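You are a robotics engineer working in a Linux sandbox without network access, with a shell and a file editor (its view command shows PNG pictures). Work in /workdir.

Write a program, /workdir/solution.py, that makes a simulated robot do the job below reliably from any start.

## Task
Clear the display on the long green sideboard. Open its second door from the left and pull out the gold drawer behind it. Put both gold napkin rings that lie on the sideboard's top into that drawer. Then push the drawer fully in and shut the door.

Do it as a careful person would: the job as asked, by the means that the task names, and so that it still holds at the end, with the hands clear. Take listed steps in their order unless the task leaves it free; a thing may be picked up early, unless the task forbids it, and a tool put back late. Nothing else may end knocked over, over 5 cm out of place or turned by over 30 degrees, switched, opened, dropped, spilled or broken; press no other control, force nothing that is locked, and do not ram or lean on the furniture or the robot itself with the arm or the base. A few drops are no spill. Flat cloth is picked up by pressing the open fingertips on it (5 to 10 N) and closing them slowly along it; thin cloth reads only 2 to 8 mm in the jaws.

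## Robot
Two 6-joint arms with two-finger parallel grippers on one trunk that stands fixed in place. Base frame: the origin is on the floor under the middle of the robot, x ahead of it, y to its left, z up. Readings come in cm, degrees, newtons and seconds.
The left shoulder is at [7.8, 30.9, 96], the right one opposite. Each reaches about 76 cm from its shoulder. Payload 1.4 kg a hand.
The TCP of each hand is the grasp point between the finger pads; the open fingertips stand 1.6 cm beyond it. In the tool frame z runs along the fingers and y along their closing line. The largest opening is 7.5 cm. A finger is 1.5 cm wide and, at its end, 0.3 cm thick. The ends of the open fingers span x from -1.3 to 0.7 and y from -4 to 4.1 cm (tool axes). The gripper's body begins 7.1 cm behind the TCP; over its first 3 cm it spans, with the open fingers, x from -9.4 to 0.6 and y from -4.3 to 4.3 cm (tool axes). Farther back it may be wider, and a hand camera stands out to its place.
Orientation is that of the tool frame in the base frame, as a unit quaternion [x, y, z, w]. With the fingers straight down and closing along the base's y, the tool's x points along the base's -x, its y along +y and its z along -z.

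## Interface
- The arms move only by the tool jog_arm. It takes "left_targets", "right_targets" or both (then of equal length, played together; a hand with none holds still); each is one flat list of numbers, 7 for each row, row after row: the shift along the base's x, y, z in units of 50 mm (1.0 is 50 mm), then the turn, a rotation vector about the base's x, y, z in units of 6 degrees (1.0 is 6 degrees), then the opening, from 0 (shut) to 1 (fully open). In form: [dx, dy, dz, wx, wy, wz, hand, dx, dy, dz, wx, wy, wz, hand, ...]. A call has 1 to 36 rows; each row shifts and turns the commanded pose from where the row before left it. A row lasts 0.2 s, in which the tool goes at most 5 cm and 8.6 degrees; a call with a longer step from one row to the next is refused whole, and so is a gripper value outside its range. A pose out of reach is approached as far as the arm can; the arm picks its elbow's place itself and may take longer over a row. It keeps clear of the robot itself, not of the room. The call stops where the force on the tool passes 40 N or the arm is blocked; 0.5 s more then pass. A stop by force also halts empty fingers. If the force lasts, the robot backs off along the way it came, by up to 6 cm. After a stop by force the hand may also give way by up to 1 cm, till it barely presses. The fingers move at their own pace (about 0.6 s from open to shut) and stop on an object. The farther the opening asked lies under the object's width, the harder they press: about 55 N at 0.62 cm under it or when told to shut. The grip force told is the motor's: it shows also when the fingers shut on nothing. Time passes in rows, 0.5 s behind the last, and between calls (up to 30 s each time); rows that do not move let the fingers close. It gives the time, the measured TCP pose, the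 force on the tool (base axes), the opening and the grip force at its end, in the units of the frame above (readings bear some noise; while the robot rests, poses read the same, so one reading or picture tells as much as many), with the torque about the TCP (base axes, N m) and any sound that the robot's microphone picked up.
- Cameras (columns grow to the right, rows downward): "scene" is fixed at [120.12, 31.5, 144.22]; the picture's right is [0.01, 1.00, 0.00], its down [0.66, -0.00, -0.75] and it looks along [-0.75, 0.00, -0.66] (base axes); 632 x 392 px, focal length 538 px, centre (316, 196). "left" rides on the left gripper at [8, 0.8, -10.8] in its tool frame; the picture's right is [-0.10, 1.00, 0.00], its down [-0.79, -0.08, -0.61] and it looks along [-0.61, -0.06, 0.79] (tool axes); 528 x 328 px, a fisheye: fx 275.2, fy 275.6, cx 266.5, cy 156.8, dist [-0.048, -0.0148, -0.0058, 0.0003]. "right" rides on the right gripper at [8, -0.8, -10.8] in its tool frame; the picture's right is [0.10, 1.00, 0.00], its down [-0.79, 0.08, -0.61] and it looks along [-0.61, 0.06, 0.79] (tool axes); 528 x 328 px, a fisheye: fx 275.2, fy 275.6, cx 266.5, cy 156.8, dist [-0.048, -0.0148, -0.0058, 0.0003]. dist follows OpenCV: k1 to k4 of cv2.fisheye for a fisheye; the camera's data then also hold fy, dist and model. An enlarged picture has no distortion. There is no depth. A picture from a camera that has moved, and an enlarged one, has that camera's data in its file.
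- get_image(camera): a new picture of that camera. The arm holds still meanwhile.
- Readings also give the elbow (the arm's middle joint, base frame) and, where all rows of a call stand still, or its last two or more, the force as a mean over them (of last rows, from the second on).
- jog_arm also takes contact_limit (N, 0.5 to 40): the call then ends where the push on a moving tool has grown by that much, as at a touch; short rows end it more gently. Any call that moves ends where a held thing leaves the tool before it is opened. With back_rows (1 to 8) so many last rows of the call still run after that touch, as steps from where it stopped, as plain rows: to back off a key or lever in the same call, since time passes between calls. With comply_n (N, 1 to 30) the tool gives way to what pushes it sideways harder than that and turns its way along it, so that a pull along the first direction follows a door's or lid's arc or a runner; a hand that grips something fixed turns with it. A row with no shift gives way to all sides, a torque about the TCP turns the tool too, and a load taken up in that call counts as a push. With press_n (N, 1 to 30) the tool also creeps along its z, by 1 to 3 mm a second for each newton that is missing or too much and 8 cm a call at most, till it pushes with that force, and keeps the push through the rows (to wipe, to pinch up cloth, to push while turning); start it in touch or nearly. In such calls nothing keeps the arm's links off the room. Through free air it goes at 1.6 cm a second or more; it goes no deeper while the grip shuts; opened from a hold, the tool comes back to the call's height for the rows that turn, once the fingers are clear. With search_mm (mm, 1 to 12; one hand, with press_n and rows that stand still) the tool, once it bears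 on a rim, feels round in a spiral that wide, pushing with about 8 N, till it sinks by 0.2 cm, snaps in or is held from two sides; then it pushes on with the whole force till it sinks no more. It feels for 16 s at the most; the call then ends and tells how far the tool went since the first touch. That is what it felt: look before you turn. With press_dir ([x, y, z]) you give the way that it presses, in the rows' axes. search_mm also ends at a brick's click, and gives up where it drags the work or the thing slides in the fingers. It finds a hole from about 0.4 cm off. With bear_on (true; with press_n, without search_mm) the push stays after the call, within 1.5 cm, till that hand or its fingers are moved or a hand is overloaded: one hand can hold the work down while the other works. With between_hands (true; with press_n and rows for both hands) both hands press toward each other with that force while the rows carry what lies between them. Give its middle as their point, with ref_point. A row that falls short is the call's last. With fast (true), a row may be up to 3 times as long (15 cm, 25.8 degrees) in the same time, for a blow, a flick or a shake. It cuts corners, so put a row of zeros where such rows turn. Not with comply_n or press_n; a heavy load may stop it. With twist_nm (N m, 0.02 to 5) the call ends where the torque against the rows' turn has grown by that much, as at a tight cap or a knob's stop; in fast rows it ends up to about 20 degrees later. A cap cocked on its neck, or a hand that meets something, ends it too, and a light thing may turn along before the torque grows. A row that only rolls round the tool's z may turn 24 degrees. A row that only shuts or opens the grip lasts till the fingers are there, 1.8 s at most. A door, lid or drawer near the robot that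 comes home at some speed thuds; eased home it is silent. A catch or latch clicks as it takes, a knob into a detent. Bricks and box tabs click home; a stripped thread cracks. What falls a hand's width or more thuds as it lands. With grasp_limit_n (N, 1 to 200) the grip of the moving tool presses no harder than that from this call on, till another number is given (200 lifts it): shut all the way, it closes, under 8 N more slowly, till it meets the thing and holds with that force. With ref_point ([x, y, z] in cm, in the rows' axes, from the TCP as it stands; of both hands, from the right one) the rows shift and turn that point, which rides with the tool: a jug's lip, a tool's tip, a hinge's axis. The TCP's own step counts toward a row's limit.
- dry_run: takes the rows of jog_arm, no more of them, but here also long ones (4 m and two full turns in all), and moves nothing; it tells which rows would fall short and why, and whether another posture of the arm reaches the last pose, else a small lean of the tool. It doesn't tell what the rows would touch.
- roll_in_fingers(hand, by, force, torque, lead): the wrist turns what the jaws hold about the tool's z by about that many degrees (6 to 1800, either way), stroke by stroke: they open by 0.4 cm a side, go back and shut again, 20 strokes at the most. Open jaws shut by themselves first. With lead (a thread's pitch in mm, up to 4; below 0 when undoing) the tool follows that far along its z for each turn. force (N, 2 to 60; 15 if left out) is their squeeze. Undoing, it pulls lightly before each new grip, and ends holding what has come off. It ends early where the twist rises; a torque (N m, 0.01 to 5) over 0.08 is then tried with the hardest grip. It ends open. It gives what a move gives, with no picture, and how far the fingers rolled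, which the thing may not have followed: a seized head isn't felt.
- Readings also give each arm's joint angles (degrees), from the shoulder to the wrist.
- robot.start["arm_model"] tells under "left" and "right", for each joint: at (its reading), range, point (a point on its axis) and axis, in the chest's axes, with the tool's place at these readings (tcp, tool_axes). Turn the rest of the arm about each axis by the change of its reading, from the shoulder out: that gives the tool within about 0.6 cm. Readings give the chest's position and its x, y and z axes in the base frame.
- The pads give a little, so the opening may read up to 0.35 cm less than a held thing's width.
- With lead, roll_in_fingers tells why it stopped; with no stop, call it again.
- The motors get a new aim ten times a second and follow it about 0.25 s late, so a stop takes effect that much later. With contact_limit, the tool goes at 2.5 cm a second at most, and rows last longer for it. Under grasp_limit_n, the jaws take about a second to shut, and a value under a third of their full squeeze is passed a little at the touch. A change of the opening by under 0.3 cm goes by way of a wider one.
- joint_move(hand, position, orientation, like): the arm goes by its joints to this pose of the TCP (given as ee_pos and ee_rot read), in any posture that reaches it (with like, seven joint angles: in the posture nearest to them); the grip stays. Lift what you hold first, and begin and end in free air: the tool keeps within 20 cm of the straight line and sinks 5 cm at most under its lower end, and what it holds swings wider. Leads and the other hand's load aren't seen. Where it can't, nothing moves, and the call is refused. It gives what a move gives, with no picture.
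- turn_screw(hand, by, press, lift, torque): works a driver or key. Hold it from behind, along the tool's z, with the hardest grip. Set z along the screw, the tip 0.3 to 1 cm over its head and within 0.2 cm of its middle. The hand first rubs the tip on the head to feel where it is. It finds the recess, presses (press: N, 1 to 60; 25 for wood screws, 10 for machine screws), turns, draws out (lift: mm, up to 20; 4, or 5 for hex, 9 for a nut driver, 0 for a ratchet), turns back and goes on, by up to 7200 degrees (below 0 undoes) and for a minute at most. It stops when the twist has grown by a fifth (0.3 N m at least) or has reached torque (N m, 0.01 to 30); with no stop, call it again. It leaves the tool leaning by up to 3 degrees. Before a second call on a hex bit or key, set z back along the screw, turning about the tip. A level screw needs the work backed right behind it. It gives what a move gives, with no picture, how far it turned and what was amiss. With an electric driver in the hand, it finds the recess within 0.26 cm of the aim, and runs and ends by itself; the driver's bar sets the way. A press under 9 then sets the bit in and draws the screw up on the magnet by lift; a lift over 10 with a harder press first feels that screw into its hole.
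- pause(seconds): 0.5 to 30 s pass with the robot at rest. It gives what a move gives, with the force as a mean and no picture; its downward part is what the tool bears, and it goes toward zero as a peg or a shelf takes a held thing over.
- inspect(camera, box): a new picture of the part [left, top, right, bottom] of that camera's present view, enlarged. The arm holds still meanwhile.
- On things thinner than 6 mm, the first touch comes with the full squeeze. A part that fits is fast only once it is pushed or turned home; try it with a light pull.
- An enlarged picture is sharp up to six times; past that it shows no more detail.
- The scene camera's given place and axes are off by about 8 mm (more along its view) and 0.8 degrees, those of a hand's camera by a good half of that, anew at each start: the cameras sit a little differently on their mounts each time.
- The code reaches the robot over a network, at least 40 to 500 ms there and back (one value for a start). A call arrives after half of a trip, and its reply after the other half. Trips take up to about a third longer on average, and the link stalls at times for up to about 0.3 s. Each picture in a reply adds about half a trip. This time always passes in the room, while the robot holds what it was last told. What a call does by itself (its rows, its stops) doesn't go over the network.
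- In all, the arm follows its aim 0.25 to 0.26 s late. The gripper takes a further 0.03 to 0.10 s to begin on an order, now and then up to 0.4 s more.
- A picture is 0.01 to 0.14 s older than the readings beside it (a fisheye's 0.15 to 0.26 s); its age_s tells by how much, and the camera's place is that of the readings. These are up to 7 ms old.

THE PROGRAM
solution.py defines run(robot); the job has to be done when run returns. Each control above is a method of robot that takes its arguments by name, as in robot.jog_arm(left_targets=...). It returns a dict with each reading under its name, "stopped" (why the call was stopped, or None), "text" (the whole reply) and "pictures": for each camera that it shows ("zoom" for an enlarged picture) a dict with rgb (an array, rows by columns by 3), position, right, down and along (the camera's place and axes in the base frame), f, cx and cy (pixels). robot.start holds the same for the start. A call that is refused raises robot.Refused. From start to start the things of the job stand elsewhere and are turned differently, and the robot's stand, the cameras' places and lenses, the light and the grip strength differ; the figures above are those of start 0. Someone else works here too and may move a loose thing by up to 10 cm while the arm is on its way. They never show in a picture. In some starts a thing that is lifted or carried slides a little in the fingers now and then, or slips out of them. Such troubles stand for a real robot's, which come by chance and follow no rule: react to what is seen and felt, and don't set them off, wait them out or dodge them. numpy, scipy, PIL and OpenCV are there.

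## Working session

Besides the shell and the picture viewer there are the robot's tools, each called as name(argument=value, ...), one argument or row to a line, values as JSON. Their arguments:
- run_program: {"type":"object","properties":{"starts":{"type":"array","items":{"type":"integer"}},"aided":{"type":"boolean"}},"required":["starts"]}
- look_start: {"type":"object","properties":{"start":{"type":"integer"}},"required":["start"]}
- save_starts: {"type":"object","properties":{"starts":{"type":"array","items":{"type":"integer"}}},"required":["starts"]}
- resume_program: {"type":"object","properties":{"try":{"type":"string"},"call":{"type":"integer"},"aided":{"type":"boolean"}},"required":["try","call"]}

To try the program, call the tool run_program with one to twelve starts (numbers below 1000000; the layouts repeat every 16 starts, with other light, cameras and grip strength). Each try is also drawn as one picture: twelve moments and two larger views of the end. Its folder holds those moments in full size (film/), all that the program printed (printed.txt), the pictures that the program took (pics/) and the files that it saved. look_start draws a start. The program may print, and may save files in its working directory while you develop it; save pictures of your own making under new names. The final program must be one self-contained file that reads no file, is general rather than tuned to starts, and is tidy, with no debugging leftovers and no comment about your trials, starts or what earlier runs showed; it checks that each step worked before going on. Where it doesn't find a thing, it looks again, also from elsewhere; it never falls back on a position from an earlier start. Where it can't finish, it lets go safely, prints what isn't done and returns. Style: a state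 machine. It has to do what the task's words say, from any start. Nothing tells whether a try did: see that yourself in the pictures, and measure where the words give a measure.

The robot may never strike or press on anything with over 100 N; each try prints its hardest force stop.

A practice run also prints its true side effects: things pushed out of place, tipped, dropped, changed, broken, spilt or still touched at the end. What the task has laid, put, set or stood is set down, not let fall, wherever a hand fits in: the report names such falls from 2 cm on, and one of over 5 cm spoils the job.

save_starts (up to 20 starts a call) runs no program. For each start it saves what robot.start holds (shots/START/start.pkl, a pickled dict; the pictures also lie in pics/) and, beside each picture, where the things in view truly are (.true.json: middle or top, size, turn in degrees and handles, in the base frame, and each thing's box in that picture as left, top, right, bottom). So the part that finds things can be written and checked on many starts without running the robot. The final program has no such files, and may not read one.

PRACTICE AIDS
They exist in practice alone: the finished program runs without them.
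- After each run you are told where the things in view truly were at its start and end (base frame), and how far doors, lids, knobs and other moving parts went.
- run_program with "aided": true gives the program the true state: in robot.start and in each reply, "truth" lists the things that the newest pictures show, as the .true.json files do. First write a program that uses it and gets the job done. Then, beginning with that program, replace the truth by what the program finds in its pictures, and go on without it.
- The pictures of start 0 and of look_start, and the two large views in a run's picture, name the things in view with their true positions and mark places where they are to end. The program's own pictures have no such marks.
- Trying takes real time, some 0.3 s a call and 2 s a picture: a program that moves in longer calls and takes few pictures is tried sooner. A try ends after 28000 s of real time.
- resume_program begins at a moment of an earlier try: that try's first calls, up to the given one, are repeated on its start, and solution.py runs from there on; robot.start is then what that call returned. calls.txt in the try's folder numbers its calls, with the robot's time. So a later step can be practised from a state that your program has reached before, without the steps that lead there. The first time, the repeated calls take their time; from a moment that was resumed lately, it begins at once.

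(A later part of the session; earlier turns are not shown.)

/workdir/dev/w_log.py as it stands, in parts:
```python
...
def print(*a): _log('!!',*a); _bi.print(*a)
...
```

resume_program(
  try="053_start991210",
  call=78,
)

```text
start 991210: the program ran to its end; ended at 136 s after 0 calls; force stops 1, the hardest at 40 N; side effects: none; picture: runs/054_start991210/film.png
truly, at the start (base frame, cm): second sideboard door middle [66.7, -2.3, 48.4], turned to 0.0 degrees (shut 0.0, open 100.0); napkin ring middle [73.6, 2.0, 77.2], turned 128.0 degrees; napkin ring middle [78.8, 27.2, 77.2], turned -45.0 degrees
truly, at the end (base frame, cm): second sideboard door middle [41.7, -26.5, 48.4], turned to 89.8 degrees (shut 0.0, open 100.0); coaster drawer middle [66.6, -0.9, 64.8], slid to 23.16 (shut 0.0, open 28.0); napkin ring middle [73.6, 2.0, 77.2], turned 128.0 degrees; inner drawer top [64.6, -0.9, 64.0], turned -90.0 degrees; napkin ring middle [78.8, 27.2, 77.2], turned -45.0 degrees
truly, parts that move: second sideboard door turns from 0 (shut) to 100 (open) degrees: 0 at the start, 0 to 89.8 on the way, 89.8 at the end; first sideboard door turns from 0 (shut) to 108 (open) degrees: 0 at the start, 0 to 0 on the way, 0 at the end; coaster drawer slides from 0 (shut) to 280 (open) mm: 231.6 at the start, 231.6 to 231.6 on the way, 231.6 at the end
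time: 135.8
left_ee_pos: [25.05, 33.14, 97.04]
left_ee_rot: [-0.082, 0.996, 0.001, 0.019]
left_contact_force: [0.6, 0.1, -0.3]
left_torque: [0.0, 0.05, 0.0]
left_width: 7.45
left_grip_force: 0.3
left_joint angles: [-9.5, -9.7, 0.0, 115.2, 72.2, 89.9, -0.1]
left_elbow: [3.6, 29.6, 122.01]
right_ee_pos: [17.06, -46.09, 96.84]
right_ee_rot: [0.463, 0.886, -0.013, 0.022]
right_contact_force: [4.4, -3.6, 2.7]
right_torque: [-0.1, 0.05, -0.04]
right_width: 7.51
right_grip_force: 0.0
right_joint angles: [-55.3, -9.8, 0.0, 115.8, 71.2, 90.1, -0.1]
right_elbow: [4.58, -27.89, 122.0]
right joints allow a turn about the tool's z of: [130.0, -120.0]
chest position: [-0.0, 0.01, 96.01]
chest axes: [[1.0, -0.0001, 0.0], [0.0001, 1.0, 0.0], [0.0, 0.0, 1.0]]
stops so far: 1, the hardest at 40 N
```

```bash
cd /workdir && cp dev/final_5.py solution.py
```

```text
(no output)
```

```bash
cd /workdir && cat > solution.py <<'E'
def run(robot):
    print([l for l in robot.start["text"].split("\n") if not l.startswith(("left_", "right_", "chest"))])
E
```

```text
(no output)
```

resume_program(
  try="053_start991210",
  call=49,
)

```text
start 991210: the program ran to its end; ended at 93 s after 0 calls; force stops 0; side effects: none; picture: runs/055_start991210/film.png
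truly, at the start (base frame, cm): second sideboard door middle [66.7, -2.3, 48.4], turned to 0.0 degrees (shut 0.0, open 100.0); napkin ring middle [73.6, 2.0, 77.2], turned 128.0 degrees; napkin ring middle [78.8, 27.2, 77.2], turned -45.0 degrees
truly, at the end (base frame, cm): second sideboard door middle [41.7, -26.5, 48.4], turned to 89.8 degrees (shut 0.0, open 100.0); coaster drawer middle [89.8, -0.9, 64.8], slid to 0.0 (shut 0.0, open 28.0); napkin ring middle [73.6, 2.0, 77.2], turned 128.0 degrees; napkin ring middle [78.8, 27.2, 77.2], turned -45.0 degrees; tumbler middle [83.0, 3.0, 52.1], turned -90.0 degrees; tumbler middle [83.0, -7.0, 52.1], turned -90.0 degrees; tumbler middle [83.0, 13.0, 52.1], turned -90.0 degrees; tumbler middle [83.0, -17.0, 52.1], turned -90.0 degrees; small marble obelisk middle [87.0, 29.6, 80.5], turned -90.0 degrees; tall glass vase middle [94.3, -5.1, 97.1], turned -90.0 degrees
truly, parts that move: second sideboard door turns from 0 (shut) to 100 (open) degrees: 0 at the start, 0 to 89.8 on the way, 89.8 at the end; first sideboard door turns from 0 (shut) to 108 (open) degrees: 0 at the start, 0 to 0 on the way, 0 at the end; coaster drawer slides from 0 (shut) to 280 (open) mm: 0 at the start, 0 to 0 on the way, 0 at the end
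['time: 93.4']
```

resume_program(
  try="053_start991210",
  call=61,
)

```text
start 991210: the program ran to its end; ended at 106 s after 0 calls; force stops 1, the hardest at 40 N; side effects: inner drawer is still touched; picture: runs/056_start991210/film.png
truly, at the start (base frame, cm): second sideboard door middle [66.7, -2.3, 48.4], turned to 0.0 degrees (shut 0.0, open 100.0); napkin ring middle [73.6, 2.0, 77.2], turned 128.0 degrees; napkin ring middle [78.8, 27.2, 77.2], turned -45.0 degrees
truly, at the end (base frame, cm): second sideboard door middle [41.7, -26.5, 48.4], turned to 89.8 degrees (shut 0.0, open 100.0); coaster drawer middle [89.8, -0.9, 64.8], slid to 0.01 (shut 0.0, open 28.0); napkin ring middle [73.6, 2.0, 77.2], turned 128.0 degrees; napkin ring middle [78.8, 27.2, 77.2], turned -45.0 degrees; tumbler middle [83.0, 3.0, 52.1], turned -90.0 degrees; tumbler middle [83.0, -7.0, 52.1], turned -90.0 degrees; tumbler middle [83.0, 13.0, 52.1], turned -90.0 degrees; tumbler middle [83.0, -17.0, 52.1], turned -90.0 degrees; small marble obelisk middle [87.0, 29.6, 80.5], turned -90.0 degrees; tall glass vase middle [94.3, -5.1, 97.1], turned -90.0 degrees
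truly, parts that move: second sideboard door turns from 0 (shut) to 100 (open) degrees: 0 at the start, 0 to 89.8 on the way, 89.8 at the end; coaster drawer slides from 0 (shut) to 280 (open) mm: 0 at the start, 0 to 0.1 on the way, 0.1 at the end
['time: 106.3', "right joints allow a turn about the tool's z of: [60.0, -40.0]", 'stops so far: 1, the hardest at 40 N']
```

resume_program(
  try="053_start991210",
  call=27,
)

```text
start 991210: the program ran to its end; ended at 37 s after 0 calls; force stops 0; side effects: none; picture: runs/057_start991210/film.png
truly, at the start (base frame, cm): second sideboard door middle [66.7, -2.3, 48.4], turned to 0.0 degrees (shut 0.0, open 100.0); napkin ring middle [73.6, 2.0, 77.2], turned 128.0 degrees; napkin ring middle [78.8, 27.2, 77.2], turned -45.0 degrees
truly, at the end (base frame, cm): second sideboard door middle [57.2, -4.1, 48.4], turned to 22.4 degrees (shut 0.0, open 100.0); coaster drawer middle [89.8, -0.9, 64.8], slid to 0.0 (shut 0.0, open 28.0); napkin ring middle [73.6, 2.0, 77.2], turned 128.0 degrees; napkin ring middle [78.8, 27.2, 77.2], turned -45.0 degrees
truly, parts that move: second sideboard door turns from 0 (shut) to 100 (open) degrees: 0 at the start, 0 to 22.4 on the way, 22.4 at the end; first sideboard door turns from 0 (shut) to 108 (open) degrees: 0 at the start, 0 to 0 on the way, 0 at the end; coaster drawer slides from 0 (shut) to 280 (open) mm: 0 at the start, 0 to 0 on the way, 0 at the end
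['time: 37.3', "left joints allow a turn about the tool's z of: [150.0, -80.0]"]
```

```bash
cd /workdir && cp dev/final_5.py solution.py
```

```text
(no output)
```

```bash
cd /workdir && cmp solution.py dev/final_5.py && cmp solution.py runs/052_start990100/solution.py && cmp solution.py runs/053_start991211/solution.py && echo "identical to the tested program" && python3 -c "
import importlib.util as u
s=u.spec_from_file_location('s','solution.py'); m=u.module_from_spec(s); s.loader.exec_module(m); print('imports, run =',m.run)" && wc -l solution.py && grep -nE "\bopen\(|truth|pickle|FORCED|_log" solution.py; rm -rf __pycache__; echo "--- slips"; grep -l "left the tool" runs/05[23]_*/printed.txt; echo "--- not done"; grep -l "Not done" runs/05[23]_*/printed.txt
```

```text
identical to the tested program
imports, run = <function run at 0x7fb83fb06b60>
1633 solution.py
--- slips
runs/052_start990101/printed.txt
runs/052_start990109/printed.txt
runs/052_start990111/printed.txt
runs/053_start991206/printed.txt
runs/053_start991209/printed.txt
--- not done
runs/053_start991206/printed.txt
```

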